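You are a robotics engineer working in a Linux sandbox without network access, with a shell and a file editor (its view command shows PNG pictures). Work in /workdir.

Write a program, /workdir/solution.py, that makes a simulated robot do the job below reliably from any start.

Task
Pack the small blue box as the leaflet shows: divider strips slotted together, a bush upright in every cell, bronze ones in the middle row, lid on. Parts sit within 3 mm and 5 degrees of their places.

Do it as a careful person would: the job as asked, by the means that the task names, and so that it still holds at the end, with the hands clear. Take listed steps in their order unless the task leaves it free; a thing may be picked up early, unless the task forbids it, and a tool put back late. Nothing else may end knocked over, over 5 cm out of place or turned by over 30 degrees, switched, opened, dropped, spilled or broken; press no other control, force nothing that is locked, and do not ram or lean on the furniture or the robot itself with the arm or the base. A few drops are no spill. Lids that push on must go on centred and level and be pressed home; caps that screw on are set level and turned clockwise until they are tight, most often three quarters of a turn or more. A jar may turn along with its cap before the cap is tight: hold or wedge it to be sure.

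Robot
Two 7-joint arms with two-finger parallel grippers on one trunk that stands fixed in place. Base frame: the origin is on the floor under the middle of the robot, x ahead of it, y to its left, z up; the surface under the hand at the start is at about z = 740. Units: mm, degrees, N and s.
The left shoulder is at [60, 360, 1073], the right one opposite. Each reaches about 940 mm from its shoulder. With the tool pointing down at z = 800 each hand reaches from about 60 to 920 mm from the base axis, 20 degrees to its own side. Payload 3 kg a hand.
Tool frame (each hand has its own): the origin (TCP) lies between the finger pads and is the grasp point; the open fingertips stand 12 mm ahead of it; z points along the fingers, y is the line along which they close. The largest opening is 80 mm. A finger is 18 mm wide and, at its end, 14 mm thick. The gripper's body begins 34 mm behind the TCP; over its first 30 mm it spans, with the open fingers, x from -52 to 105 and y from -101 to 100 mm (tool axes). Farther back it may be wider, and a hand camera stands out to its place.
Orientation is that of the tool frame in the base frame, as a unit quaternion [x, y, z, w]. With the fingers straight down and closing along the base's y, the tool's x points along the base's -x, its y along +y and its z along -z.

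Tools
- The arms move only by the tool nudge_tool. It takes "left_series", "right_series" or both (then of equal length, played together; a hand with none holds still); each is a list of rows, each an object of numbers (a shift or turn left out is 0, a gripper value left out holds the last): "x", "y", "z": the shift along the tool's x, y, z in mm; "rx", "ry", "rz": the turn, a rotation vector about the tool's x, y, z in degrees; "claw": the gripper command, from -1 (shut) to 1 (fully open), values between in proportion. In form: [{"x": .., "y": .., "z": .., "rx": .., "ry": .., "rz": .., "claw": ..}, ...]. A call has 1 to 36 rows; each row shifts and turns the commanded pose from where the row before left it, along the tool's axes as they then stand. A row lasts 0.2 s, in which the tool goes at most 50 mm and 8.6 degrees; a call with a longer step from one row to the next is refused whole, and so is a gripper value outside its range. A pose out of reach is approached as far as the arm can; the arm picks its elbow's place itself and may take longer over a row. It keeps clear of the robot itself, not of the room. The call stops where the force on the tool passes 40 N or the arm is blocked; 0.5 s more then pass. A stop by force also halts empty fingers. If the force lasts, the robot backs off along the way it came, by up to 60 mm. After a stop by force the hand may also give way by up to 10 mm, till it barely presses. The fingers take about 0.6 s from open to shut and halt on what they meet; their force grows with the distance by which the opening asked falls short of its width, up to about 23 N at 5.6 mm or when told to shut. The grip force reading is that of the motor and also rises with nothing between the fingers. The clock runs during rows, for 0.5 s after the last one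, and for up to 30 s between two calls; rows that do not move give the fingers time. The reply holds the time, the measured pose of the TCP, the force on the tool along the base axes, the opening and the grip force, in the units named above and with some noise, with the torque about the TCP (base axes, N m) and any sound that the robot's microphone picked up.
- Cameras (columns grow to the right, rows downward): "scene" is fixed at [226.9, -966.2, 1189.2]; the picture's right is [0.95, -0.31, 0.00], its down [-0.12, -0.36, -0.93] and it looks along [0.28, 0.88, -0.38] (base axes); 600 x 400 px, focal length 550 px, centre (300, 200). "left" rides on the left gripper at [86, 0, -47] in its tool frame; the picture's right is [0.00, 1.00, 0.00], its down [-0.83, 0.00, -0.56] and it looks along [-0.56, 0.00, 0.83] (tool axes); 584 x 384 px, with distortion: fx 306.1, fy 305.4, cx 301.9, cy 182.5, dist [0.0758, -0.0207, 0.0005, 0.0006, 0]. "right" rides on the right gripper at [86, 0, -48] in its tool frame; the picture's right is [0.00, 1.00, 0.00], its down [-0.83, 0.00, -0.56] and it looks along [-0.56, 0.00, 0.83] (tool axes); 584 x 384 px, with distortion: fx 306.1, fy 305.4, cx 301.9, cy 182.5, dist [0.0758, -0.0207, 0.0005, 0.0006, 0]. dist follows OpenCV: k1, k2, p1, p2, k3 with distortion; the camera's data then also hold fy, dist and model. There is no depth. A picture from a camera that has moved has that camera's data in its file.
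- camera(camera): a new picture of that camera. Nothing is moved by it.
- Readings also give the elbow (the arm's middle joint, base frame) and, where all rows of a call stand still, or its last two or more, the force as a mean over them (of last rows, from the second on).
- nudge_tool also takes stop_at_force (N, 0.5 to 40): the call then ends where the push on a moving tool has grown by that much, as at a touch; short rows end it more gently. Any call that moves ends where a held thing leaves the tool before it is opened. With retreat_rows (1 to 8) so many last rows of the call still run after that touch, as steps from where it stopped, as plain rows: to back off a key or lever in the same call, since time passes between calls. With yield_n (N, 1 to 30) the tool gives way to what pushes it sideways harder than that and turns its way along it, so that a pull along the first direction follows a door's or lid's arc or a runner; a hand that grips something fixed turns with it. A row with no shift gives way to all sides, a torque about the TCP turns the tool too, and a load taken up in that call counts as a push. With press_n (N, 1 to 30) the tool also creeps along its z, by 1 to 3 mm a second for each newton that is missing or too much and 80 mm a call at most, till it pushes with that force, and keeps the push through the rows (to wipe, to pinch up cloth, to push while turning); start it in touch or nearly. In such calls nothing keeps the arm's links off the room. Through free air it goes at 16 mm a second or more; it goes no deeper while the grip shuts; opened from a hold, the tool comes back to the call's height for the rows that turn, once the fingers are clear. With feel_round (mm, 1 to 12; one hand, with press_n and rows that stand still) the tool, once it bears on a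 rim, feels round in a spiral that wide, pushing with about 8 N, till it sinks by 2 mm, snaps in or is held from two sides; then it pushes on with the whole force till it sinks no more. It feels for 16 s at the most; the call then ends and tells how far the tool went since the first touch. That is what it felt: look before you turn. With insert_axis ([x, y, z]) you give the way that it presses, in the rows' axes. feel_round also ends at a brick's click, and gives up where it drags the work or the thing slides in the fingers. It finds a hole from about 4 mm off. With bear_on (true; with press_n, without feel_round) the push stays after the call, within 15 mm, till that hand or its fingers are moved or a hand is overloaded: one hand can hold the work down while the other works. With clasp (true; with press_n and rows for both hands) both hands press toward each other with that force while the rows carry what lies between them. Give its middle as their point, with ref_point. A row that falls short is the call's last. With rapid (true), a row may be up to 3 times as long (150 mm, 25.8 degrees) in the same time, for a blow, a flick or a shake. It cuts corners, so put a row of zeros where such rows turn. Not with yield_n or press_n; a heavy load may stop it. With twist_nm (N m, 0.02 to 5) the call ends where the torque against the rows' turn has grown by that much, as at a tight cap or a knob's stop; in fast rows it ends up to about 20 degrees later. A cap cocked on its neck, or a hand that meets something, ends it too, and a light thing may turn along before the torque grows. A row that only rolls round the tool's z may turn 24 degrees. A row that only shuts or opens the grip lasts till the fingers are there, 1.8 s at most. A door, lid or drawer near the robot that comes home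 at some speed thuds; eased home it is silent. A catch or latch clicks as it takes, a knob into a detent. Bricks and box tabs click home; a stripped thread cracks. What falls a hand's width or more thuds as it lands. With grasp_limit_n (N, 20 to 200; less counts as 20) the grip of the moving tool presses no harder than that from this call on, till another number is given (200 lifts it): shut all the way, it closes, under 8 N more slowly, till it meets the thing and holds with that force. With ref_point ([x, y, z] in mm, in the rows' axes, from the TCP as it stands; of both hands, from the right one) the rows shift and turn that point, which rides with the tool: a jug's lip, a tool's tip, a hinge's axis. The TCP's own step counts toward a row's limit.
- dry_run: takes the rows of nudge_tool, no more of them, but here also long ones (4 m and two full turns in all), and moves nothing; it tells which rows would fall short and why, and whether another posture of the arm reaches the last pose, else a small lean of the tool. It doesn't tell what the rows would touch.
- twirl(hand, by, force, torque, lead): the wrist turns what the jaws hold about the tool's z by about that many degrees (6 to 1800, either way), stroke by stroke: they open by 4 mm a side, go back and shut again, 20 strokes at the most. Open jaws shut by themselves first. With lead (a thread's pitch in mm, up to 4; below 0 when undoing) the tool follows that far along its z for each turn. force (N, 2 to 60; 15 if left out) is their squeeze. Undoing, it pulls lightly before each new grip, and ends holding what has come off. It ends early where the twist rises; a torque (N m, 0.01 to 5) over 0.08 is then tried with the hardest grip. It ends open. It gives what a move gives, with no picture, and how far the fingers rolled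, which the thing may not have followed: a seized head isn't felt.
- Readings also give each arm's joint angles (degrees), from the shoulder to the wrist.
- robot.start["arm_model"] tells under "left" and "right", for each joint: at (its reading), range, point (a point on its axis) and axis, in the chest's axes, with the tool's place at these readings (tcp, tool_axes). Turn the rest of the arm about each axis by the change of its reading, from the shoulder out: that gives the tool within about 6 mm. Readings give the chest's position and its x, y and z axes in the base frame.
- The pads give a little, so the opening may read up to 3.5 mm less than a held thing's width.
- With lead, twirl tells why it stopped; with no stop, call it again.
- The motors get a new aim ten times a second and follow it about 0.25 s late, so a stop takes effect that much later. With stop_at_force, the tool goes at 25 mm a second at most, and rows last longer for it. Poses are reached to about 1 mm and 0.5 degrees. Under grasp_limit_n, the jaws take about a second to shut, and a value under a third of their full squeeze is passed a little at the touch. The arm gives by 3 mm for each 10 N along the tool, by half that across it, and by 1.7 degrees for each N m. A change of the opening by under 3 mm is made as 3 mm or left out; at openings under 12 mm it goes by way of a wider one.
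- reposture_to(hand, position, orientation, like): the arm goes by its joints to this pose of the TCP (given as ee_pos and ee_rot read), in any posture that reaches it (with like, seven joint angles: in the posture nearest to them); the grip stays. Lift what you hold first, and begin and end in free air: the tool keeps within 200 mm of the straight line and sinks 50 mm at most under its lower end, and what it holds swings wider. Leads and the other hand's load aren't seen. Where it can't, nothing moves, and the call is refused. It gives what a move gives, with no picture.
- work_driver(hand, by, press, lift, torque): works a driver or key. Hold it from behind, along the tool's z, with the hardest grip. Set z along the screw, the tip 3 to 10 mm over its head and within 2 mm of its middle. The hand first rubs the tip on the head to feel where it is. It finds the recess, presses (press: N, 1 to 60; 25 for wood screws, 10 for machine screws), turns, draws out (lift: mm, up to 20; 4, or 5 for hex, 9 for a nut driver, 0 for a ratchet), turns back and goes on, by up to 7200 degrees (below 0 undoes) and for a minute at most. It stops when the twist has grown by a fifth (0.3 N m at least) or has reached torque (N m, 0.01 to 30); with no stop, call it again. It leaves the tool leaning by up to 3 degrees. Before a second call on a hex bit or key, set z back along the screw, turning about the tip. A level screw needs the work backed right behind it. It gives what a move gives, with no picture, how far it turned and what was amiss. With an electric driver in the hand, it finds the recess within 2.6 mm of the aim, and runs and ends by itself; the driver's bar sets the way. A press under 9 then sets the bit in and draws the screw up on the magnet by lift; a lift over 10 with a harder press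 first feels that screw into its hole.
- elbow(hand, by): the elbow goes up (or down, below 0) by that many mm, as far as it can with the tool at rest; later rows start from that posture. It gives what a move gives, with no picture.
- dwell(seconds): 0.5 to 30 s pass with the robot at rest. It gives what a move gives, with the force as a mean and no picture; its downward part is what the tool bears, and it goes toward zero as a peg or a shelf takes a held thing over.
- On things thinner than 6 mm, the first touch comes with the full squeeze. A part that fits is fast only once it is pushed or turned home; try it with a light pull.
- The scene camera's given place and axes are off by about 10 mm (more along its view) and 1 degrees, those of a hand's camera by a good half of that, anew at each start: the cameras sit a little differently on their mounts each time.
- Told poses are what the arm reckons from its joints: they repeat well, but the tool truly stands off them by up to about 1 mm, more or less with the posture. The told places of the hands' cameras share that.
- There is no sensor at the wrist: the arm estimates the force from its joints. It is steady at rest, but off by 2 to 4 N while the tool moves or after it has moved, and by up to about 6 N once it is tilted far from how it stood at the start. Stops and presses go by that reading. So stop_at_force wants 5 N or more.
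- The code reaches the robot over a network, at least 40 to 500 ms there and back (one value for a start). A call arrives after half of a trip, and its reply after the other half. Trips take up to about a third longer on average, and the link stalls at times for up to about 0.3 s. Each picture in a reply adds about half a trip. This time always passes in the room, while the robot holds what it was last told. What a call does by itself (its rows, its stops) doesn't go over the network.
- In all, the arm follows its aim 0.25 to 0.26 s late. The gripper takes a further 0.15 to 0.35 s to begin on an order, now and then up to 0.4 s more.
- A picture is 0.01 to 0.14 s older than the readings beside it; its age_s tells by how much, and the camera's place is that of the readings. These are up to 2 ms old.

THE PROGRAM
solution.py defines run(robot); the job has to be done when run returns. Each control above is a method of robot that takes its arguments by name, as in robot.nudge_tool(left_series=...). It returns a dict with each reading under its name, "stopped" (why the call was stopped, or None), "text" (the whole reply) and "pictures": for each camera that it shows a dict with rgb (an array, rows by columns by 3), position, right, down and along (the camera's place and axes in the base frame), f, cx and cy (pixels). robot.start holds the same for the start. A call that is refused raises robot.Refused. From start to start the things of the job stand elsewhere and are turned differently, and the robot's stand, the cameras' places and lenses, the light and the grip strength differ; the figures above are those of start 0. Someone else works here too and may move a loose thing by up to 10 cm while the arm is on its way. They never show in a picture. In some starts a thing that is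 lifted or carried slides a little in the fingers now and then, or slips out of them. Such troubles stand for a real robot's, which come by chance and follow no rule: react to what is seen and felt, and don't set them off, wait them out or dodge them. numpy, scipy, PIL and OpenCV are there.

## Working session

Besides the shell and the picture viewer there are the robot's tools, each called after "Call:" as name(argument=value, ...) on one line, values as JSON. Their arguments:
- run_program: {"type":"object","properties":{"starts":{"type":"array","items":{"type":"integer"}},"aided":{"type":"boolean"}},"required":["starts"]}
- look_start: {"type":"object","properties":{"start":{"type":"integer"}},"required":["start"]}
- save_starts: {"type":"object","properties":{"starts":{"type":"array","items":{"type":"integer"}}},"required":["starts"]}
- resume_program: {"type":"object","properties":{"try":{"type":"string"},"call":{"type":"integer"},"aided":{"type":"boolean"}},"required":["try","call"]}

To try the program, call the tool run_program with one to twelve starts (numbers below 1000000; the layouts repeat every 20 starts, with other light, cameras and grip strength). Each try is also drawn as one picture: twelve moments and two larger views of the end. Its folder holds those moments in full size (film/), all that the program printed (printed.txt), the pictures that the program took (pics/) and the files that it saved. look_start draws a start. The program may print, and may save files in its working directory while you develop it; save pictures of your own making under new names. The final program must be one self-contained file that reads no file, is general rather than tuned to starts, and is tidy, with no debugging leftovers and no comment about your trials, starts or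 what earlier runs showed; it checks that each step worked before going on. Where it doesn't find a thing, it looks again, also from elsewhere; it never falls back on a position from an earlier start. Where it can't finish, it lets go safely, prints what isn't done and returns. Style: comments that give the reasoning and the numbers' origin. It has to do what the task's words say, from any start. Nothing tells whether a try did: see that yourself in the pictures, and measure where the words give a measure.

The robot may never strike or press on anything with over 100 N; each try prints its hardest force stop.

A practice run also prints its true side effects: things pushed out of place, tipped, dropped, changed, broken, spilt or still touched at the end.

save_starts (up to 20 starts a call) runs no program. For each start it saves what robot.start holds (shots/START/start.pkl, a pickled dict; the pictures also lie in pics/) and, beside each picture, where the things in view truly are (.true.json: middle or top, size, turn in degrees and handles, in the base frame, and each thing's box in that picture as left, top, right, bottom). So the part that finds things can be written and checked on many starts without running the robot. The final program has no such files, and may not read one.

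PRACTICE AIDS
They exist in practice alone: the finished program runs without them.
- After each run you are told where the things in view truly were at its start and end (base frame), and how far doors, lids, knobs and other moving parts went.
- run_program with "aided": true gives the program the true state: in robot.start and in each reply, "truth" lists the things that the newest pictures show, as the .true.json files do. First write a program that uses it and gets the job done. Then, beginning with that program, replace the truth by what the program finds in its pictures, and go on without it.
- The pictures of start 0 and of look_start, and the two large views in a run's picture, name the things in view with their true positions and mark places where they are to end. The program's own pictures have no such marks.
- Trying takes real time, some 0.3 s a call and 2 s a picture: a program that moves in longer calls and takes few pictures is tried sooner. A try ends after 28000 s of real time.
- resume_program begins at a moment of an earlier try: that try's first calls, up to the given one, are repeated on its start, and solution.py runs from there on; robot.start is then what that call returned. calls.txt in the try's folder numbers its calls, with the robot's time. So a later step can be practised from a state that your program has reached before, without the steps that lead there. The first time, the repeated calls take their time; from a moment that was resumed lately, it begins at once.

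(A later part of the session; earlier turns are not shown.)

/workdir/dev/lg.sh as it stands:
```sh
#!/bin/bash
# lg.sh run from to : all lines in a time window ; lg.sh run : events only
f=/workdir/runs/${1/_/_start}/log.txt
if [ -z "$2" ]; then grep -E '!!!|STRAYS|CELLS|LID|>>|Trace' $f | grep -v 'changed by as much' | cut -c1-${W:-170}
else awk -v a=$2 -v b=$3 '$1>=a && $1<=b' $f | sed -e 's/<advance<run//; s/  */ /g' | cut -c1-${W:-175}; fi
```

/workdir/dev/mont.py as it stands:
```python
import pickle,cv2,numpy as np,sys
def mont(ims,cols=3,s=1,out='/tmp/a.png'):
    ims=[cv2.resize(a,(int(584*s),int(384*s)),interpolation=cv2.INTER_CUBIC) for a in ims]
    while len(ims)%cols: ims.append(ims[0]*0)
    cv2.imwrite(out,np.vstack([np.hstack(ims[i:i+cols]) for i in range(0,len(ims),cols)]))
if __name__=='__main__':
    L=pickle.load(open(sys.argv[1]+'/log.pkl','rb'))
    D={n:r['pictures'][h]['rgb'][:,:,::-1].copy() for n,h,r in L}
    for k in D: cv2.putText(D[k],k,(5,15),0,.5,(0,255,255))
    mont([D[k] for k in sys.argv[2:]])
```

Call:
run_program(starts=[33,40,34,35,36,37], aided=true)

```text
start 33: the program ran to its end; ended at 2716 s after 1203 calls; force stops 0; side effects: none; picture: runs/015_start33/film.png
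truly, at the start (base frame, mm): small transit box middle [537.0, -42.0, 763.0], turned -60.0 degrees; long divider strip middle [521.0, 203.0, 762.0], turned -90.0 degrees; long divider strip middle [551.0, 204.0, 762.0], turned -90.0 degrees; short divider strip middle [431.0, 203.0, 762.0], turned -90.0 degrees; short divider strip middle [461.0, 203.0, 762.0], turned -90.0 degrees; short divider strip middle [491.0, 203.0, 762.0], turned -90.0 degrees; steel bush middle [549.0, -561.0, 760.0], turned -98.0 degrees; steel bush middle [411.0, -456.0, 760.0], turned 70.0 degrees; steel bush middle [642.0, -251.0, 760.0], turned 86.0 degrees; steel bush middle [506.0, -315.0, 760.0], turned -150.0 degrees; bronze bush middle [637.0, -337.0, 760.0], turned 152.0 degrees; bronze bush middle [581.0, -404.0, 760.0], turned -18.0 degrees; bronze bush middle [717.0, -187.0, 760.0], turned -170.0 degrees; bronze bush middle [541.0, -246.0, 760.0], turned -128.0 degrees; steel bush middle [465.0, -201.0, 760.0], turned -42.0 degrees; steel bush middle [509.0, -470.0, 760.0], turned -137.0 degrees
truly, at the end (base frame, mm): small transit box middle [535.0, -46.0, 763.0], turned -60.0 degrees; long divider strip middle [554.0, -35.0, 760.0], turned -60.0 degrees; long divider strip middle [516.0, -57.0, 760.0], turned -60.0 degrees; short divider strip middle [535.0, -46.0, 760.0], turned -150.0 degrees; short divider strip middle [513.0, -8.0, 760.0], turned -150.0 degrees; steel bush middle [542.0, 33.0, 764.0], turned 47.0 degrees; steel bush middle [743.0, -280.0, 758.0], turned -40.0 degrees; steel bush middle [584.0, -43.0, 764.0], turned 117.0 degrees; steel bush middle [465.0, -11.0, 764.0], turned -32.0 degrees; bronze bush middle [547.0, -64.0, 764.0], turned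 155.0 degrees; bronze bush middle [525.0, -26.0, 764.0], turned -3.0 degrees; bronze bush middle [502.0, 11.0, 764.0], turned 169.0 degrees; bronze bush middle [567.0, -104.0, 764.0], turned 122.0 degrees; steel bush middle [564.0, -4.0, 764.0], turned -147.0 degrees; steel bush middle [508.0, -88.0, 764.0], turned -78.0 degrees; steel bush middle [529.0, -125.0, 764.0], turned -13.0 degrees
Setback: TEST DROP bench
Setback: TEST DROP box
Setback: TEST DROP box
Setback: TEST DROP bench
Setback: a fallen bush can't be got at
Setback: a fallen bush can't be got at
Setback: a fallen bush can't be got at
Setback: a fallen bush can't be got at
Setback: no steel bush was found
Setback: no steel bush was found
Setback: no steel bush was found
Setback: no steel bush was found
Setback: no steel bush was found
Setback: no steel bush was found
Setback: no steel bush was found
Setback: no steel bush was found
Setback: no steel bush was found
Setback: no steel bush was found
Setback: no steel bush was found
Not finished: 0 strips and 1 bushes aren't in their places, and the lid isn't on
t 2715.7 real 3553 looks 456

start 40: the program ran to its end; ended at 1359 s after 750 calls; force stops 0; side effects: none; picture: runs/015_start40/film.png
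truly, at the start (base frame, mm): small transit box middle [541.0, 18.0, 763.0], turned -89.0 degrees; long divider strip middle [440.0, 223.0, 762.0], turned -67.0 degrees; long divider strip middle [467.0, 235.0, 762.0], turned -67.0 degrees; short divider strip middle [357.0, 189.0, 762.0], turned -67.0 degrees; short divider strip middle [384.0, 200.0, 762.0], turned -67.0 degrees; short divider strip middle [412.0, 212.0, 762.0], turned -67.0 degrees; steel bush middle [526.0, -200.0, 760.0], turned -59.0 degrees; steel bush middle [417.0, -381.0, 760.0], turned 4.0 degrees; steel bush middle [413.0, -194.0, 760.0], turned -78.0 degrees; steel bush middle [366.0, -302.0, 760.0], turned 67.0 degrees; bronze bush middle [648.0, -426.0, 760.0], turned -71.0 degrees; bronze bush middle [646.0, -488.0, 760.0], turned 110.0 degrees; bronze bush middle [504.0, -449.0, 760.0], turned 62.0 degrees; bronze bush middle [612.0, -186.0, 760.0], turned -92.0 degrees; steel bush middle [687.0, -236.0, 760.0], turned 94.0 degrees; steel bush middle [684.0, -170.0, 760.0], turned 7.0 degrees
truly, at the end (base frame, mm): small transit box middle [542.0, 17.0, 763.0], turned -89.0 degrees; long divider strip middle [564.0, 17.0, 760.0], turned -89.0 degrees; long divider strip middle [520.0, 17.0, 760.0], turned -89.0 degrees; short divider strip middle [542.0, 16.0, 760.0], turned 1.0 degrees; short divider strip middle [542.0, -27.0, 760.0], turned 1.0 degrees; short divider strip middle [542.0, 61.0, 760.0], turned 0.0 degrees; steel bush middle [498.0, -51.0, 764.0], turned -45.0 degrees; steel bush middle [496.0, -5.0, 764.0], turned 50.0 degrees; steel bush middle [498.0, 38.0, 764.0], turned -3.0 degrees; steel bush middle [587.0, -48.0, 764.0], turned -5.0 degrees;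 bronze bush middle [541.0, 82.0, 764.0], turned -26.0 degrees; bronze bush middle [541.0, 38.0, 764.0], turned 154.0 degrees; bronze bush middle [541.0, -5.0, 764.0], turned 110.0 degrees; bronze bush middle [543.0, -51.0, 764.0], turned 87.0 degrees; steel bush middle [496.0, 82.0, 764.0], turned -42.0 degrees; steel bush middle [585.0, 40.0, 764.0], turned -53.0 degrees
Setback: TEST DROP bench
Setback: TEST DROP box
Setback: TEST DROP box
Setback: TEST DROP bench
Setback: TEST DROP box
The box is packed.
t 1359.0 real 1866 looks 251

start 34: the program ran to its end; ended at 1363 s after 812 calls; force stops 0; side effects: none; picture: runs/015_start34/film.png
truly, at the start (base frame, mm): small transit box middle [573.0, 46.0, 763.0], turned -163.0 degrees; long divider strip middle [592.0, 250.0, 762.0], turned -96.0 degrees; long divider strip middle [622.0, 247.0, 762.0], turned -96.0 degrees; short divider strip middle [502.0, 260.0, 762.0], turned -96.0 degrees; short divider strip middle [532.0, 256.0, 762.0], turned -96.0 degrees; short divider strip middle [562.0, 253.0, 762.0], turned -96.0 degrees; steel bush middle [574.0, -344.0, 760.0], turned 69.0 degrees; steel bush middle [687.0, -238.0, 760.0], turned 73.0 degrees; steel bush middle [672.0, -149.0, 760.0], turned 73.0 degrees; steel bush middle [732.0, -16.0, 760.0], turned -11.0 degrees; bronze bush middle [790.0, -164.0, 760.0], turned -1.0 degrees; bronze bush middle [499.0, -212.0, 760.0], turned 85.0 degrees; bronze bush middle [795.0, 19.0, 760.0], turned -61.0 degrees; bronze bush middle [755.0, -347.0, 760.0], turned -163.0 degrees; steel bush middle [594.0, -205.0, 760.0], turned 155.0 degrees; steel bush middle [641.0, -470.0, 760.0], turned 112.0 degrees
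truly, at the end (base frame, mm): small transit box middle [577.0, -43.0, 763.0], turned -142.0 degrees; long divider strip middle [596.0, -4.0, 773.0], turned -137.0 degrees; long divider strip middle [590.0, -60.0, 760.0], turned -142.0 degrees; short divider strip middle [506.0, 258.0, 762.0], turned -96.0 degrees; short divider strip middle [536.0, 255.0, 762.0], turned -96.0 degrees; short divider strip middle [566.0, 252.0, 762.0], turned -96.0 degrees; steel bush middle [574.0, -344.0, 760.0], turned 69.0 degrees; steel bush middle [687.0, -238.0, 760.0], turned 73.0 degrees; steel bush middle [672.0, -149.0, 760.0], turned 73.0 degrees; steel bush middle [732.0, -16.0, 760.0], turned -11.0 degrees; bronze bush middle [790.0, -164.0, 760.0], turned -1.0 degrees; bronze bush middle [499.0, -212.0, 760.0], turned 85.0 degrees; bronze bush middle [795.0, 19.0, 760.0], turned -61.0 degrees; bronze bush middle [755.0, -347.0, 760.0], turned -163.0 degrees; steel bush middle [594.0, -205.0, 760.0], turned 155.0 degrees; steel bush middle [641.0, -470.0, 760.0], turned 112.0 degrees
Setback: the box isn't where it was
Setback: a part slipped out of the left hand
Setback: the strip caught on its way in
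Setback: the strip caught on its way in
Setback: the strip caught on its way in
Setback: the strip caught on its way in
Setback: the strip caught on its way in
Setback: no long strip was found in the rack
Setback: no long strip was found in the rack
Setback: no long strip was found in the rack
Setback: no long strip was found in the rack
Setback: no long strip was found in the rack
Setback: no long strip was found in the rack
Setback: no long strip was found in the rack
Setback: no long strip was found in the rack
Setback: no long strip was found in the rack
Setback: no long strip was found in the rack
Setback: no long strip was found in the rack
Not finished: 4 strips and 12 bushes aren't in their places, and the lid isn't on
t 1363.1 real 1695 looks 329

start 35: the program ran to its end; ended at 1657 s after 842 calls; force stops 0; side effects: none; picture: runs/015_start35/film.png
truly, at the start (base frame, mm): small transit box middle [731.0, -4.0, 763.0], turned 45.0 degrees; long divider strip middle [593.0, 252.0, 762.0], turned -110.0 degrees; long divider strip middle [621.0, 242.0, 762.0], turned -110.0 degrees; short divider strip middle [508.0, 282.0, 762.0], turned -110.0 degrees; short divider strip middle [536.0, 272.0, 762.0], turned -110.0 degrees; short divider strip middle [565.0, 262.0, 762.0], turned -110.0 degrees; steel bush middle [748.0, -347.0, 760.0], turned -107.0 degrees; steel bush middle [817.0, -173.0, 760.0], turned 102.0 degrees; steel bush middle [560.0, -153.0, 760.0], turned -147.0 degrees; steel bush middle [746.0, -161.0, 760.0], turned 126.0 degrees; bronze bush middle [694.0, -233.0, 760.0], turned -12.0 degrees; bronze bush middle [633.0, -348.0, 760.0], turned -142.0 degrees; bronze bush middle [538.0, -469.0,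 760.0], turned 78.0 degrees; bronze bush middle [569.0, 72.0, 760.0], turned 152.0 degrees; steel bush middle [514.0, -314.0, 760.0], turned 74.0 degrees; steel bush middle [630.0, -445.0, 760.0], turned -55.0 degrees
truly, at the end (base frame, mm): small transit box middle [682.0, -15.0, 763.0], turned 45.0 degrees; long divider strip middle [699.0, -30.0, 760.0], turned -135.0 degrees; long divider strip middle [667.0, 1.0, 760.0], turned -135.0 degrees; short divider strip middle [683.0, -15.0, 760.0], turned -44.0 degrees; short divider strip middle [652.0, -46.0, 760.0], turned -44.0 degrees; short divider strip middle [714.0, 17.0, 760.0], turned -45.0 degrees; steel bush middle [759.0, 0.0, 764.0], turned -41.0 degrees; steel bush middle [699.0, 63.0, 764.0], turned 56.0 degrees; steel bush middle [731.0, -31.0, 764.0], turned -142.0 degrees; steel bush middle [669.0, -93.0, 764.0], turned 133.0 degrees; bronze bush middle [730.0, 31.0, 764.0], turned 94.0 degrees; bronze bush middle [668.0, -30.0, 764.0], turned -94.0 degrees; bronze bush middle [699.0, 1.0, 764.0], turned 122.0 degrees; bronze bush middle [637.0, -62.0, 764.0], turned 91.0 degrees; steel bush middle [667.0, 31.0, 764.0], turned 103.0 degrees; steel bush middle [637.0, 0.0, 764.0], turned 12.0 degrees
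Setback: the fingers missed the bush
Setback: TEST DROP bench
Setback: TEST DROP box
Setback: TEST DROP box
Setback: TEST DROP bench
Setback: TEST DROP box
The box is packed.
t 1657.3 real 2165 looks 286

start 36: the program ran to its end; ended at 1060 s after 580 calls; force stops 0; side effects: none; picture: runs/015_start36/film.png
truly, at the start (base frame, mm): small transit box middle [634.0, 21.0, 763.0], turned -174.0 degrees; long divider strip middle [492.0, 227.0, 762.0], turned -90.0 degrees; long divider strip middle [522.0, 227.0, 762.0], turned -90.0 degrees; short divider strip middle [402.0, 227.0, 762.0], turned -90.0 degrees; short divider strip middle [432.0, 227.0, 762.0], turned -90.0 degrees; short divider strip middle [462.0, 227.0, 762.0], turned -90.0 degrees; steel bush middle [493.0, -78.0, 760.0], turned 67.0 degrees; steel bush middle [595.0, -136.0, 760.0], turned 75.0 degrees; steel bush middle [689.0, -100.0, 760.0], turned 133.0 degrees; steel bush middle [669.0, -315.0, 760.0], turned -124.0 degrees; bronze bush middle [623.0, -196.0, 760.0], turned 91.0 degrees; bronze bush middle [499.0, -286.0, 760.0], turned 170.0 degrees; bronze bush middle [490.0, -203.0, 760.0], turned -100.0 degrees; bronze bush middle [603.0, -289.0, 760.0], turned -92.0 degrees; steel bush middle [509.0, -444.0, 760.0], turned 156.0 degrees; steel bush middle [611.0, -415.0, 760.0], turned 89.0 degrees
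truly, at the end (base frame, mm): small transit box middle [615.0, 40.0, 763.0], turned -174.0 degrees; long divider strip middle [617.0, 18.0, 760.0], turned -174.0 degrees; long divider strip middle [594.0, 95.0, 803.0], turned -156.0 degrees; short divider strip middle [402.0, 227.0, 762.0], turned -90.0 degrees; short divider strip middle [432.0, 227.0, 762.0], turned -90.0 degrees; short divider strip middle [462.0, 227.0, 762.0], turned -90.0 degrees; steel bush middle [493.0, -78.0, 760.0], turned 67.0 degrees; steel bush middle [595.0, -136.0, 760.0], turned 75.0 degrees; steel bush middle [689.0, -100.0, 760.0], turned 133.0 degrees; steel bush middle [669.0, -315.0, 760.0], turned -124.0 degrees; bronze bush middle [623.0, -196.0, 760.0], turned 91.0 degrees; bronze bush middle [499.0, -286.0, 760.0], turned 170.0 degrees; bronze bush middle [490.0, -203.0, 760.0], turned -100.0 degrees; bronze bush middle [603.0, -289.0, 760.0], turned -92.0 degrees; steel bush middle [509.0, -444.0, 760.0], turned 156.0 degrees; steel bush middle [611.0, -415.0, 760.0], turned 89.0 degrees
Setback: the strip caught on its way in
Setback: the strip caught on its way in
Setback: a part slipped out of the left hand
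Setback: no long strip was found in the rack
Setback: no long strip was found in the rack
Setback: no long strip was found in the rack
Setback: no long strip was found in the rack
Setback: no long strip was found in the rack
Setback: no long strip was found in the rack
Setback: no long strip was found in the rack
Setback: no long strip was found in the rack
Setback: no long strip was found in the rack
Setback: no long strip was found in the rack
Not finished: 4 strips and 12 bushes aren't in their places, and the lid isn't on
t 1059.8 real 1280 looks 242

start 37: the program ran to its end; ended at 1805 s after 956 calls; force stops 0; side effects: none; picture: runs/015_start37/film.png
truly, at the start (base frame, mm): small transit box middle [630.0, 50.0, 763.0], turned 48.0 degrees; long divider strip middle [497.0, 331.0, 762.0], turned -67.0 degrees; long divider strip middle [525.0, 342.0, 762.0], turned -67.0 degrees; short divider strip middle [414.0, 296.0, 762.0], turned -67.0 degrees; short divider strip middle [442.0, 308.0, 762.0], turned -67.0 degrees; short divider strip middle [470.0, 319.0, 762.0], turned -67.0 degrees; steel bush middle [418.0, -223.0, 760.0], turned -62.0 degrees; steel bush middle [535.0, -448.0, 760.0], turned -69.0 degrees; steel bush middle [628.0, -212.0, 760.0], turned -110.0 degrees; steel bush middle [383.0, -49.0, 760.0], turned -4.0 degrees; bronze bush middle [502.0, -265.0, 760.0], turned -25.0 degrees; bronze bush middle [464.0, -131.0, 760.0], turned 152.0 degrees; bronze bush middle [423.0, -318.0, 760.0], turned 2.0 degrees; bronze bush middle [587.0, -303.0, 760.0], turned -17.0 degrees; steel bush middle [477.0, -325.0, 760.0], turned -175.0 degrees; steel bush middle [632.0, -379.0, 760.0], turned -129.0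 degrees
truly, at the end (base frame, mm): small transit box middle [631.0, 50.0, 763.0], turned 50.0 degrees; long divider strip middle [648.0, 36.0, 760.0], turned -130.0 degrees; long divider strip middle [614.0, 65.0, 760.0], turned -130.0 degrees; short divider strip middle [631.0, 50.0, 760.0], turned -41.0 degrees; short divider strip middle [602.0, 17.0, 760.0], turned -41.0 degrees; short divider strip middle [660.0, 84.0, 760.0], turned -40.0 degrees; steel bush middle [555.0, 28.0, 764.0], turned 168.0 degrees; steel bush middle [611.0, 95.0, 764.0], turned -18.0 degrees; steel bush middle [650.0, 5.0, 764.0], turned -89.0 degrees; steel bush middle [621.0, -29.0, 764.0], turned -81.0 degrees; bronze bush middle [674.0, 100.0, 764.0], turned 86.0 degrees; bronze bush middle [588.0, 0.0, 764.0], turned 105.0 degrees; bronze bush middle [643.0, 66.0, 764.0], turned 35.0 degrees; bronze bush middle [617.0, 33.0, 764.0], turned 15.0 degrees; steel bush middle [640.0, 129.0, 764.0], turned 133.0 degrees; steel bush middle [583.0, 62.0, 764.0], turned 140.0 degrees
Setback: a part slipped out of the right hand
Setback: a part slipped out of the right hand
Setback: the right arm was stopped on its way
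Setback: TEST DROP box
Setback: TEST DROP bench
Setback: a part slipped out of the right hand
Setback: TEST DROP box
The box is packed.
t 1804.6 real 2398 looks 331
```

```bash
cd /workdir; dev/lg.sh 015_34 | head -24; dev/lg.sh 015_36 | head -12; grep -n 'LOOK' runs/015_start34/log.txt | grep -v -E 'sweep|circle' | head -30
```

```text
  41.5 CELLS - - - - - - - - - - - -
  91.0 !!! Setback the box isn't where it was
 146.6 CELLS - - - - - - - - - - - -
 175.0      >> stopped in row 12 (left hand): the held thing left the tool; the commanded pose is now the measured one
 175.0 !!! Setback a part slipped out of the left hand
 221.0 CELLS - - - - - - - - - - - -
 263.9 !!! Setback the strip caught on its way in
 320.3 CELLS - - - - - - - - - - - -
 357.6 !!! Setback the strip caught on its way in
 412.4 CELLS - - - - - - - - - - - -
 449.5 !!! Setback the strip caught on its way in
 505.2 CELLS - - - - - - - - - - - -
 547.5 !!! Setback the strip caught on its way in
 604.5 CELLS - - - - - - - - - - - -
 643.1 !!! Setback the strip caught on its way in
 696.7 CELLS - - - - - - - - - - - -
 743.1 !!! Setback no long strip was found in the rack
 787.7 CELLS - - - - - - - - - - - -
 808.0 !!! Setback no long strip was found in the rack
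 850.9 CELLS - - - - - - - - - - - -
 866.6 !!! Setback no long strip was found in the rack
 909.4 CELLS - - - - - - - - - - - -
 925.5 !!! Setback no long strip was found in the rack
 969.0 CELLS - - - - - - - - - - - -
  44.1 CELLS - - - - - - - - - - - -
 136.0 CELLS - - - - - - - - - - - -
 171.9 !!! Setback the strip caught on its way in
 230.7 CELLS - - - - - - - - - - - -
 266.4 !!! Setback the strip caught on its way in
 331.4 CELLS - - - - - - - - - - - -
 391.8      >> stopped in row 13 (left hand): the held thing left the tool; the commanded pose is now the measured one
 391.8 !!! Setback a part slipped out of the left hand
 441.9 CELLS - - - - - - - - - - - -
 462.1 !!! Setback no long strip was found in the rack
 510.8 CELLS - - - - - - - - - - - -
 526.4 !!! Setback no long strip was found in the rack
53:  78.4 LOOK 20 left pick_strip<set_strip<advance
61:  88.7 LOOK 21 left set_strip<advance<_adv2
64:  91.0 LOOK 22 left see_box<set_strip<advance
115: 164.7 LOOK 39 left pick_strip<set_strip<advance
169: 244.2 LOOK 56 left pick_strip<set_strip<advance
173: 245.5 LOOK 57 left pick_strip<set_strip<advance
177: 247.2 LOOK 58 left pick_strip<set_strip<advance
185: 257.6 LOOK 59 left set_strip<advance<_adv2
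188: 258.9 LOOK 60 left set_strip<advance<_adv2
242: 337.9 LOOK 77 left pick_strip<set_strip<advance
246: 339.3 LOOK 78 left pick_strip<set_strip<advance
250: 340.8 LOOK 79 left pick_strip<set_strip<advance
258: 351.2 LOOK 80 left set_strip<advance<_adv2
261: 352.5 LOOK 81 left set_strip<advance<_adv2
314: 429.6 LOOK 98 left pick_strip<set_strip<advance
318: 431.0 LOOK 99 left pick_strip<set_strip<advance
322: 432.5 LOOK 100 left pick_strip<set_strip<advance
330: 443.2 LOOK 101 left set_strip<advance<_adv2
333: 444.6 LOOK 102 left set_strip<advance<_adv2
388: 527.7 LOOK 119 left pick_strip<set_strip<advance
392: 529.0 LOOK 120 left pick_strip<set_strip<advance
396: 530.6 LOOK 121 left pick_strip<set_strip<advance
404: 541.2 LOOK 122 left set_strip<advance<_adv2
407: 542.5 LOOK 123 left set_strip<advance<_adv2
462: 622.6 LOOK 140 left pick_strip<set_strip<advance
466: 624.0 LOOK 141 left pick_strip<set_strip<advance
470: 625.5 LOOK 142 left pick_strip<set_strip<advance
479: 637.0 LOOK 143 left set_strip<advance<_adv2
482: 638.3 LOOK 144 left set_strip<advance<_adv2
534: 715.8 LOOK 161 left pick_strip<set_strip<advance
```

View /workdir/runs/015_start34/film.png

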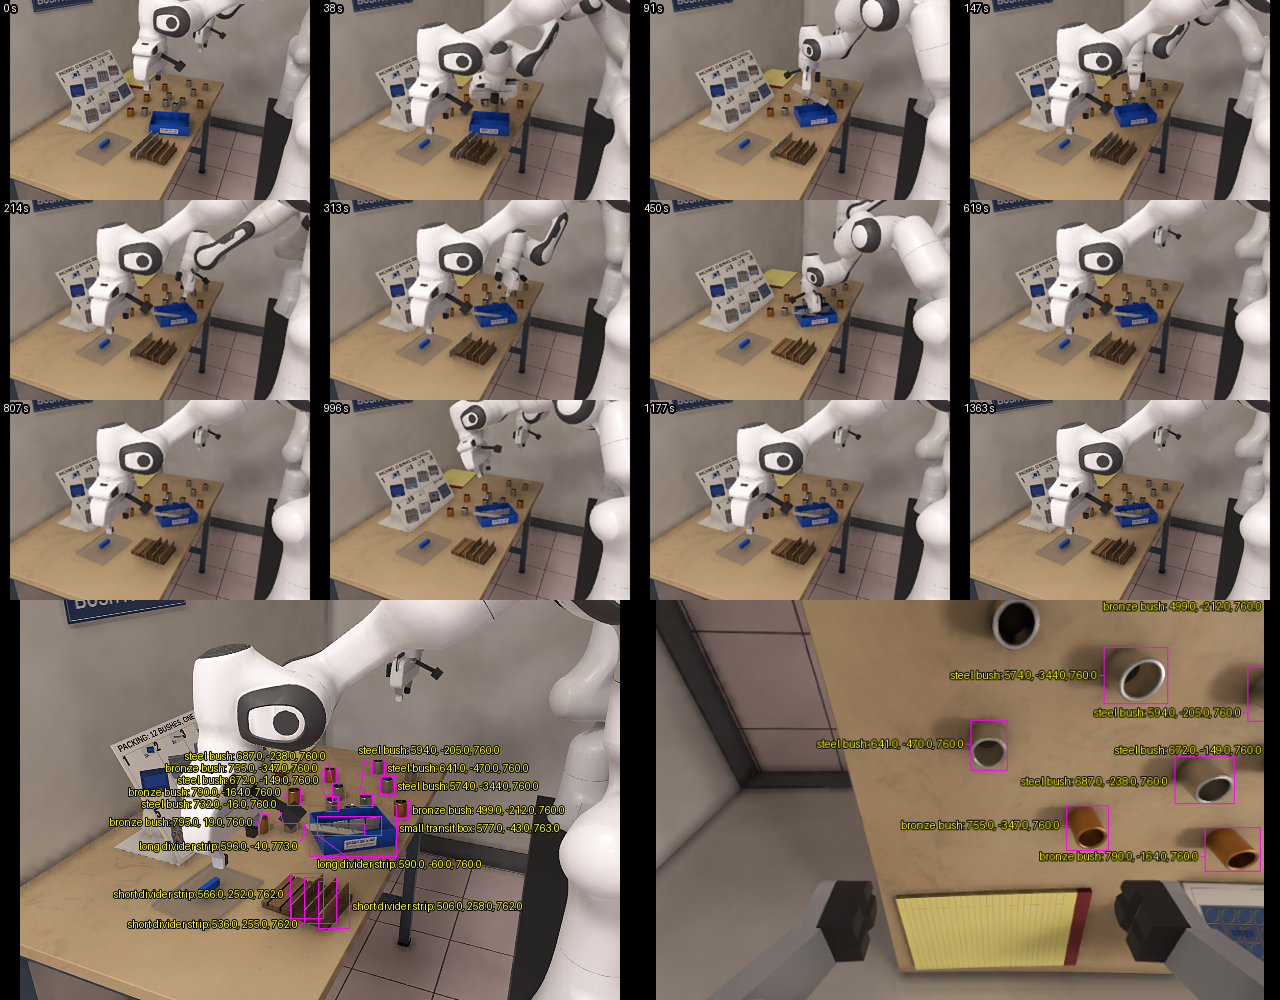

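```bash
cd /workdir; dev/lg.sh 015_34 160 178; echo; dev/lg.sh 015_34 240 275; echo;  dev/lg.sh 015_36 155 185;
```

```text
 161.3 R park<use<pick_strip 29 [ 580. -479.8 999.5] w 80.1 F [ 1.9 -1.4 0.4] q [-76 5 63 127 -6 51 -9] 
 164.7 L travel<pick_strip<set_strip 14 [592.2 249.4 889.6] w 14.1 F [-1.4 0.5 -0.5] q [ 11 15 1 128 -1 37 -84] 
 164.7 LOOK 39 left pick_strip<set_strip<advance
 164.7 centre_rack P[562.5 252.3 740. ] r[-96. 0. 0.]
 164.7 fit_strip P[590.6 225.2 778. ] r[-95.9 0. 0. ] x [0.7 0.1] share 0.85 n 231
 166.5 L take<pick_strip<set_strip 4 [594.6 264.5 797.7] w 14.1 F [-1. 0.5 0. ] q [ 11 27 -1 128 1 25 -87] 
 169.3 L lower<take<pick_strip 11 [594.7 263.7 769.4] w 14.1 F [-0.5 0.8 1.4] q [ 11 31 -1 127 1 22 -86] 
 170.4 L grip<take<pick_strip 1 [594.6 263.9 769.3] w 2.6 F [-0.2 0.1 0.2] q [ 10 31 0 127 1 22 -87] 
 172.0 L lift<pick_strip<set_strip 5 [594.1 264.1 819.8] w 2.6 F [ 0. -0.1 -0.5] q [ 10 24 0 128 1 28 -87] 
 175.0 L travel<set_strip<advance 12 [607.3 -48.3 852.7] w 0.0 F [-0.4 0. 0.6] q [ 27 39 12 95 -10 46 -99] STOP
 175.0 >> stopped in row 12 (left hand): the held thing left the tool; the commanded pose is now the measured one
 175.0 !!! Setback a part slipped out of the left hand
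 176.1 L back_off<run<run 2 [607.4 -48.1 852.8] w 0.0 F [0. 0.4 0.6] q [ 27 39 12 95 -10 46 -99] 

 240.7 R park<use<pick_strip 4 [ 580. -479.7 1000.1] w 80.1 F [1.5 1.2 2.2] q [-28 3 16 126 -1 52 -12] 
 244.2 L travel<pick_strip<set_strip 14 [592.9 249.8 889.6] w 14.3 F [1.5 0.8 0.4] q [ 18 15 -6 128 2 36 -86] 
 244.2 LOOK 56 left pick_strip<set_strip<advance
 244.2 centre_rack P[562.6 253.3 740. ] r[-96. 0. 0.]
 244.2 fit_strip None x [3.2 4.8] share 0.07 n 18
 245.5 L travel<pick_strip<set_strip 2 [594.2 270. 920. ] w 14.3 F [-1.5 -0.1 -0.2] q [ 16 11 -7 128 2 40 -88] 
 245.5 LOOK 57 left pick_strip<set_strip<advance
 245.5 centre_rack P[562.5 252.3 740. ] r[-96. 0. 0.]
 245.5 fit_strip None x [-3.3 -0.5] share 0.27 n 73
 247.2 L travel<pick_strip<set_strip 3 [621.8 246.4 889.1] w 14.3 F [ 0.2 1.4 -0.9] q [ 17 19 -5 122 3 39 -86] 
 247.2 LOOK 58 left pick_strip<set_strip<advance
 247.2 centre_rack P[562.5 252.3 740. ] r[-96. 0. 0.]
 247.2 fit_strip P[620.5 222.1 778. ] r[-96.4 0. 0. ] x [ 0.8 -0.4] share 0.83 n 227
 248.9 L take<pick_strip<set_strip 4 [625.3 259.8 798.7] w 14.3 F [-0.1 0.6 0.2] q [ 16 30 -6 121 6 28 -90] 
 251.8 L lower<take<pick_strip 11 [625. 260.1 770.7] w 14.3 F [-0.6 0.8 0.3] q [ 15 34 -5 120 6 26 -91] 
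 252.8 L grip<take<pick_strip 1 [625. 260.1 770.7] w 2.6 F [-0.7 0.7 0.4] q [ 15 34 -5 120 6 26 -91] 
 254.5 L lift<pick_strip<set_strip 5 [624.9 260. 820. ] w 2.6 F [-0.2 1.1 -1. ] q [ 16 28 -5 122 5 31 -90] 
 257.6 L travel<set_strip<advance 12 [605.4 -50.3 853.1] w 2.6 F [-1.8 0.2 -0.3] q [ 32 39 6 96 -5 46 -102] 
 257.6 LOOK 59 left set_strip<advance<_adv2
 257.6 fit_box P[580.8 -41.8 739.8] r[37.8 0. 0. ] x [580.8 -41.8 739.8 37.8] share 0.97 n 142
 258.9 L set_strip<advance<_adv2 2 [605.6 -49.9 817.6] w 2.6 F [-0.3 1.5 -0.7] q [ 32 42 6 95 -6 43 -102] 
 258.9 LOOK 60 left set_strip<advance<_adv2
 258.9 fit_box P[580.9 -41.7 739.9] r[37.8 0. 0. ] x [580.9 -41.7 739.9 37.8] share 0.98 n 237
 258.9 held_strip P[-15.3 0.1 -9. ] r[ 180. -0.5 -180. ] x [0.3 0.1 1. 0.5 0. ] share 0.92 n 134
 260.3 L set_strip<advance<_adv2 2 [606.8 -49.6 812.6] w 2.6 F [ 0.2 0.9 -0.2] q [ 32 43 6 95 -6 42 -102] 
 263.9 L lower<set_strip<advance 17 [606.5 -49.8 779.3] w 2.6 F [-0.4 1.4 2.8] q [ 31 47 6 93 -6 40 -102] STOP
 263.9 >> stopped in row 15 (left hand): the force on the tool changed by as much as was asked; the commanded pose now lies on the row's line, as far along as the tool got
 263.9 !!! Setback the strip caught on its way in
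 265.7 L back_off<run<run 6 [606.2 -49.3 843.2] w 2.6 F [ 0.8 0.8 -0.3] q [ 30 40 7 95 -6 46 -102] 
 269.0 L travel<set_down<back_off 13 [625.7 260.2 793.6] w 2.6 F [-0.5 0.8 0.1] q [ 14 31 -4 121 4 28 -90] 
 270.1 L travel<set_down<back_off 2 [625.8 260. 794.6] w 2.6 F [-1. 1.2 -0.6] q [ 14 31 -4 121 4 28 -90] 
 272.7 L lower<set_down<back_off 10 [625.7 260.5 770.5] w 2.6 F [-2.9 0.5 5. ] q [ 15 34 -4 120 6 26 -91] 
 274.4 L grip<let_go<set_down 1 [625.7 260.5 770.6] w 13.6 F [-0.9 -0.2 0.1] q [ 15 34 -4 120 6 26 -91] 

 155.1 L travel<pick_strip<set_strip 13 [491.1 242.9 889.8] w 14.3 F [ 3.3 -1.1 -0.7] q [ 20 2 -5 148 0 30 -75] 
 155.1 LOOK 37 left pick_strip<set_strip<advance
 155.1 centre_rack P[461. 226. 740.] r[-90. 0. 0.]
 155.1 fit_strip P[491.6 218. 778.4] r[-90. 0. 0.] x [ 0.6 -0. ] share 0.95 n 259
 157.0 L take<pick_strip<set_strip 4 [492. 241.1 799.1] w 14.3 F [ 2.6 0. -1.7] q [ 24 17 -7 146 7 17 -79] 
 160.0 L lower<take<pick_strip 11 [492.1 240.9 771. ] w 14.3 F [ 1.1 -1.6 -0.4] q [ 22 22 -4 145 9 12 -81] 
 161.1 L grip<take<pick_strip 1 [492.1 240.9 771.1] w 2.5 F [ 1.2 -1.7 -0.6] q [ 22 22 -5 145 9 12 -81] 
 162.9 L lift<pick_strip<set_strip 5 [492. 241. 820.9] w 2.5 F [ 0. -0.2 -1.8] q [ 23 13 -7 147 5 19 -79] 
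 166.4 L travel<set_strip<advance 14 [629. 23.4 853.5] w 2.5 F [ 0.8 -0.1 -2.2] q [ 22 36 9 101 -7 44 -138] 
 166.4 LOOK 38 left set_strip<advance<_adv2
 166.4 fit_box P[612.7 40.9 740.1] r[6.3 0. 0. ] x [612.7 40.9 740.1 6.3] share 0.79 n 205
 168.0 L set_strip<advance<_adv2 2 [630. 21. 817.6] w 2.5 F [ 0.6 -0.8 -3. ] q [ 23 40 9 100 -8 41 -138] 
 168.0 LOOK 39 left set_strip<advance<_adv2
 168.0 fit_box P[612.6 40.8 740.1] r[6.3 0. 0. ] x [612.6 40.8 740.1 6.3] share 0.73 n 362
 168.0 held_strip P[-14.6 -1.1 -7.4] r[179.9 0.2 180. ] x [ 0.6 -1.1 -0.6 -0.2 0.1] share 0.95 n 148
 169.6 L set_strip<advance<_adv2 2 [629.4 19.7 814.4] w 2.5 F [ 1.9 -1.5 0.3] q [ 23 40 8 100 -9 40 -137] 
 171.9 L lower<set_strip<advance 17 [630.2 18.7 803.1] w 2.5 F [ 1.7 -0.4 -0.5] q [ 24 42 8 100 -8 40 -138] STOP
 171.9 >> stopped in row 7 (left hand): the force on the tool changed by as much as was asked; the commanded pose now lies on the row's line, as far along as the tool got
 171.9 !!! Setback the strip caught on its way in
 173.4 L back_off<run<run 4 [629.7 19.8 844.9] w 2.5 F [ 0.6 -0.9 -1.5] q [ 23 37 8 101 -8 43 -138] 
 177.2 L travel<set_down<back_off 15 [491.6 241.5 795.2] w 2.5 F [ 1.6 -0.8 -0.7] q [ 24 18 -7 146 8 16 -81] 
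 180.2 L lower<set_down<back_off 10 [492. 240.8 771. ] w 2.5 F [0.6 0.5 2. ] q [ 22 22 -5 145 10 13 -82] STOP
 180.2 >> stopped in row 10 (left hand): the force on the tool changed by as much as was asked; the commanded pose now lies on the row's line, as far along as the tool got
 181.5 L grip<let_go<set_down 1 [492. 240.8 771. ] w 13.7 F [0.3 0.3 1.4] q [ 22 22 -5 145 10 13 -82] 
 183.2 L lift<let_go<set_down 5 [491.5 241.2 820.5] w 13.7 F [ 2.2 -0.3 -1.6] q [ 24 14 -8 147 6 20 -79] 
```

```bash
cd /workdir; grep -n 'LOOK' runs/015_start36/log.txt | grep -v -E 'sweep|circle' | head -22 | cut -c1-70; python dev/vw.py 015_34:52,53,54,55,59,60
```

```text
51:  78.9 LOOK 20 left bring_box_near<advance<_adv2
99: 155.1 LOOK 37 left pick_strip<set_strip<advance
107: 166.4 LOOK 38 left set_strip<advance<_adv2
110: 168.0 LOOK 39 left set_strip<advance<_adv2
164: 249.2 LOOK 56 left pick_strip<set_strip<advance
172: 260.9 LOOK 57 left set_strip<advance<_adv2
175: 262.4 LOOK 58 left set_strip<advance<_adv2
234: 354.5 LOOK 75 left pick_strip<set_strip<advance
242: 366.1 LOOK 76 left set_strip<advance<_adv2
245: 367.7 LOOK 77 left set_strip<advance<_adv2
252: 377.0 LOOK 78 left set_strip<advance<_adv2
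256: 380.6 LOOK 79 left pick_strip<set_strip<advance
307: 460.5 LOOK 96 left pick_strip<set_strip<advance
311: 462.1 LOOK 97 left pick_strip<set_strip<advance
```

View /tmp/a.png

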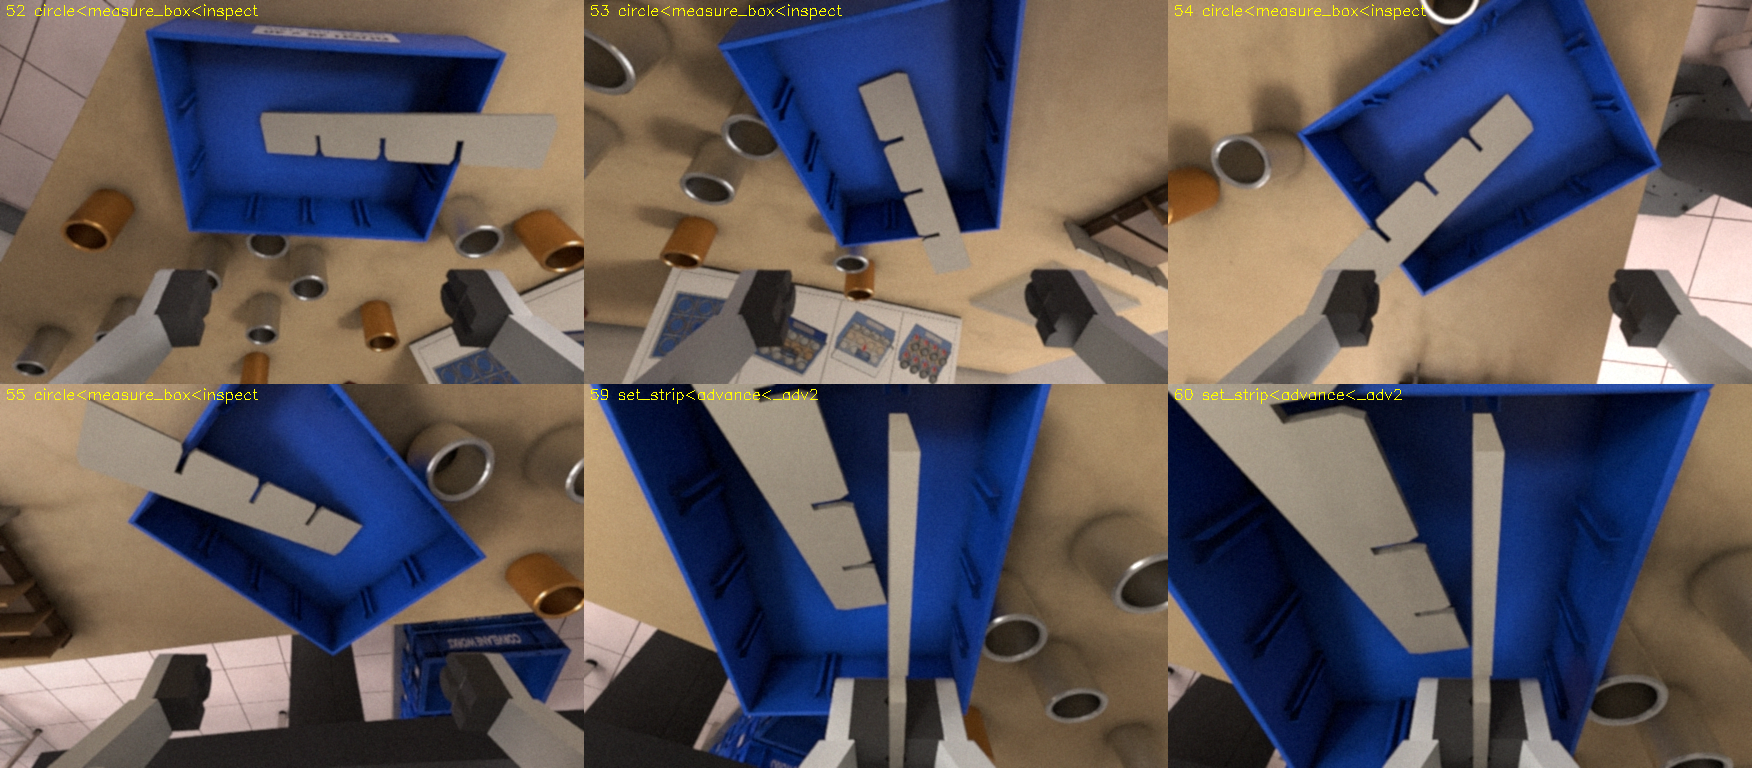

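```bash
cd /workdir; for d in runs/0{08,09,10,13,15}_*; do [ -f $d/log.txt ] || continue; python - $d <<'E'
import sys,re
d=sys.argv[1]; n={}; out=[]; last=None; prev=''
for l in open(d+'/log.txt'):
    m=re.match(r'\s*([\d.]+)\s+([LR]) (\S+) (\d+) \[(.*?)\] w ([\d.]+)',l)
    if m:
        prev=m
        w=m.group(3)
        if w.startswith(('grip<take','grip<pick','grip<set_lid','grip<grasp')) and float(m.group(6))>1 and float(m.group(6))<45 :
            k='strip' if 'strip' in w else 'lid' if 'lid' in w else 'box' if 'bring' in w else 'bush'
            if k=='strip' and float(m.group(6))>5: continue
            if k=='bush' and 10<float(m.group(6))<20: continue
            n[k]=n.get(k,0)+1; last=(k,float(m.group(1)))
    if 'left the tool' in l: out.append('%s#%d t=%s +%.1fs %s'%(last[0] if last else '?',sum(n.values()),prev.group(1),float(prev.group(1))-last[1] if last else 0,prev.group(3)[:12]))
print(d[5:],n,out)
E
done
```

```text
008_start0 {'strip': 5, 'bush': 12, 'lid': 2} []
008_start1 {'strip': 5, 'bush': 12, 'lid': 2} []
008_start10 {'strip': 5, 'bush': 13, 'lid': 2} ['bush#14 t=399.3 +3.3s travel<set_b']
008_start4 {'strip': 5, 'bush': 8} []
008_start5 {'strip': 5, 'bush': 15} ['bush#12 t=383.7 +5.7s travel<set_b', 'bush#16 t=522.8 +4.2s travel<set_b']
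008_start6 {'strip': 5, 'bush': 6} []
008_start7 {'strip': 5} []
008_start9 {'bush': 13, 'strip': 5, 'lid': 2} []
010_start0 {'strip': 5, 'bush': 12} ['bush#8 t=296.2 +2.9s travel<set_b', 'bush#15 t=511.0 +1.9s lift<pick_bu']
010_start1 {'strip': 5, 'bush': 6} []
010_start10 {'strip': 5, 'bush': 11} []
010_start11 {'strip': 5, 'bush': 6} []
010_start12 {'strip': 1} []
010_start13 {'strip': 5, 'bush': 11} ['bush#12 t=399.1 +3.8s travel<_exp<']
010_start3 {'bush': 14, 'strip': 5} []
010_start7 {'strip': 5, 'bush': 10} ['bush#12 t=324.4 +3.0s travel<_exp<']
013_start20 {'strip': 5, 'bush': 30} ['bush#10 t=566.0 +3.3s travel<set_b', 'bush#13 t=786.0 +3.4s travel<_adv2', 'bush#26 t=1495.4 +3.4s travel<set_b', 'bush#29 t=1818.8 +7.1s travel<set_b']
013_start21 {'strip': 5, 'bush': 26, 'lid': 1} ['bush#12 t=595.3 +3.5s travel<set_b']
013_start23 {'bush': 25, 'box': 1, 'strip': 5, 'lid': 1} ['bush#14 t=648.7 +1.7s lift<rescue<', 'bush#23 t=1122.9 +1.6s lift<rescue<']
013_start27 {'strip': 5, 'bush': 25, 'lid': 1} []
013_start30 {'strip': 5, 'bush': 23, 'lid': 1} ['bush#25 t=1407.5 +3.0s travel<set_b']
013_start33 {'strip': 5, 'bush': 7} []
015_start33 {'strip': 5, 'bush': 21} []
015_start34 {'strip': 8} ['strip#2 t=175.0 +4.6s travel<set_s']
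015_start35 {'bush': 22, 'box': 1, 'strip': 5, 'lid': 1} []
015_start36 {'box': 1, 'strip': 4} ['strip#5 t=391.8 +5.0s travel<set_s']
015_start37 {'strip': 5, 'bush': 26, 'lid': 1} ['bush#6 t=213.9 +4.2s travel<_adv2', 'bush#11 t=561.8 +2.6s travel<_adv2', 'bush#12 t=657.2 +1.7s lift<rescue<', 'bush#23 t=1255.8 +3.2s travel<rescu']
015_start40 {'strip': 5, 'bush': 21, 'lid': 1} []
```

```bash
cd /workdir; dev/lg.sh 015_36 252 268; dev/lg.sh 015_36 360 394; python dev/vw.py 015_36:38,39,58,77,92,94
```

```text
 254.2 L lower<take<pick_strip 11 [491.4 240.2 770.7] w 13.7 F [1.4 0.6 0.9] q [ 25 22 -7 145 12 13 -83] 
 255.6 L grip<take<pick_strip 1 [491.3 240.1 770.8] w 2.5 F [1.2 1. 0.9] q [ 25 22 -7 145 12 13 -83] 
 257.3 L lift<pick_strip<set_strip 5 [492. 240.9 820.7] w 2.5 F [ 2.1 -1. -1.4] q [ 27 14 -10 147 7 20 -80] 
 260.9 L travel<set_strip<advance 14 [628.6 22.2 853.8] w 2.5 F [ 1.3 -1.1 -1.8] q [ 25 35 6 102 -5 43 -140] 
 260.9 LOOK 57 left set_strip<advance<_adv2
 260.9 fit_box P[613.1 40.9 740.2] r[6.3 0. 0. ] x [613.1 40.9 740.2 6.3] share 0.78 n 197
 262.4 L set_strip<advance<_adv2 2 [629.7 21. 817.5] w 2.5 F [-0.5 -2.5 -1. ] q [ 25 40 6 101 -6 40 -140] 
 262.4 LOOK 58 left set_strip<advance<_adv2
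 262.4 fit_box P[618. 41.5 740.1] r[6.4 0. 0. ] x [613.1 40.9 740.2 6.4] share 0.66 n 320
 262.4 held_strip P[-14.1 -1.1 -7.3] r[179.9 0.3 180. ] x [ 0.6 -1.1 -0.7 -0.3 0.1] share 0.95 n 148
 264.4 L set_strip<advance<_adv2 2 [634.6 19.4 814.7] w 2.5 F [ 0.4 -1.8 -0.4] q [ 25 40 6 100 -6 40 -139] 
 266.4 L lower<set_strip<advance 17 [634.4 19.4 807.3] w 2.5 F [ 2.6 -0.4 -0.9] q [ 25 41 6 99 -7 39 -139] STOP
 266.4 >> stopped in row 6 (left hand): the force on the tool changed by as much as was asked; the commanded pose now lies on the row's line, as far along as the tool got
 266.4 !!! Setback the strip caught on its way in
 267.9 L back_off<run<run 4 [634.4 19.5 845. ] w 2.5 F [ 2.1 -0.5 -2.1] q [ 24 37 7 100 -6 43 -139] 
 360.8 L grip<take<pick_strip 1 [492.1 241. 769.9] w 2.5 F [ 1.8 -1.5 -2.3] q [ 24 23 -6 145 11 12 -83] 
 362.5 L lift<pick_strip<set_strip 5 [491.9 240.5 820.2] w 2.5 F [ 1.6 0.8 -0.9] q [ 26 14 -9 147 7 19 -80] 
 366.1 L travel<set_strip<advance 14 [630.1 21.7 851.3] w 2.5 F [ 0.1 -1.8 -1.5] q [ 24 36 7 101 -6 44 -139] 
 366.1 LOOK 76 left set_strip<advance<_adv2
 366.1 fit_box P[614.1 40.7 740.2] r[6.4 0. 0. ] x [614.1 40.7 740.2 6.4] share 0.81 n 196
 367.7 L set_strip<advance<_adv2 2 [631.9 20.6 817.1] w 2.5 F [ 2. -0.1 -2.3] q [ 25 40 7 100 -7 41 -139] 
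 367.7 LOOK 77 left set_strip<advance<_adv2
 367.7 fit_box P[614.1 40.7 740.2] r[6.4 0. 0. ] x [614.1 40.7 740.2 6.4] share 0.70 n 334
 367.7 held_strip P[-12.8 -1.2 -8. ] r[ 179.9 -0.2 -180. ] x [ 0.3 -1.2 -0. 0.2 0.1] share 0.95 n 150
 369.3 L set_strip<advance<_adv2 2 [629.5 19.4 813.6] w 2.5 F [ 2.2 -1.5 -1.3] q [ 25 40 7 100 -7 40 -138] 
 373.5 L lower<set_strip<advance 17 [629. 19.5 769.3] w 2.5 F [ 0.8 -2.4 -3. ] q [ 25 45 6 99 -8 37 -138] 
 374.6 L grip<let_go<set_strip 1 [628.8 19.2 769.5] w 13.7 F [-0.1 -1. -2.1] q [ 25 46 7 98 -8 37 -138] 
 377.0 L lift<let_go<set_strip 8 [629.6 18.8 859.1] w 13.7 F [ 0.7 -1.6 -0.5] q [ 24 35 7 100 -6 45 -139] 
 377.0 LOOK 78 left set_strip<advance<_adv2
 377.0 fit_box P[614.6 39. 740.4] r[6.5 0. 0. ] x [614.6 39. 740.4 6.5] share 0.90 n 181
 377.0 fit_strip P[617.1 16.8 775.9] r[-173.5 0. 0. ] x [0.3 0.1] share 1.00 n 272
 380.6 L travel<pick_strip<set_strip 12 [521.1 243.2 889.8] w 13.7 F [ 2.1 -2.8 -1.8] q [ 22 6 -8 142 2 32 -77] 
 380.6 LOOK 79 left pick_strip<set_strip<advance
 380.6 centre_rack P[461. 226. 740.] r[-90. 0. 0.]
 380.6 fit_strip P[521.6 218. 778.4] r[-90.1 0. 0. ] x [ 0.6 -0.1] share 0.96 n 260
 382.5 L take<pick_strip<set_strip 4 [521.8 241.1 798.6] w 13.7 F [ 1.7 -1.3 -0.3] q [ 23 20 -7 141 8 19 -81] 
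 385.5 L lower<take<pick_strip 11 [521.9 241.2 770.3] w 13.7 F [ 1.1 -2.1 -0.4] q [ 22 25 -6 140 9 16 -82] 
 386.8 L grip<take<pick_strip 1 [521.9 241.2 770.4] w 2.5 F [ 1.7 -1.5 -1.2] q [ 22 25 -6 140 9 16 -83] 
 388.6 L lift<pick_strip<set_strip 5 [522. 241.3 819.9] w 2.5 F [ 1.3 -1.9 -1.5] q [ 23 17 -8 142 6 22 -80] 
 391.8 L travel<set_strip<advance 14 [623.1 69.7 852.7] w 0.0 F [ 1.9 -2.5 0.3] q [ 20 32 7 108 -6 40 -139] STOP
 391.8 >> stopped in row 13 (left hand): the held thing left the tool; the commanded pose is now the measured one
 391.8 !!! Setback a part slipped out of the left hand
 393.0 L back_off<run<run 2 [623.1 69.8 852.5] w 0.0 F [ 2. -3.4 0.1] q [ 20 32 7 108 -6 40 -139] 
```

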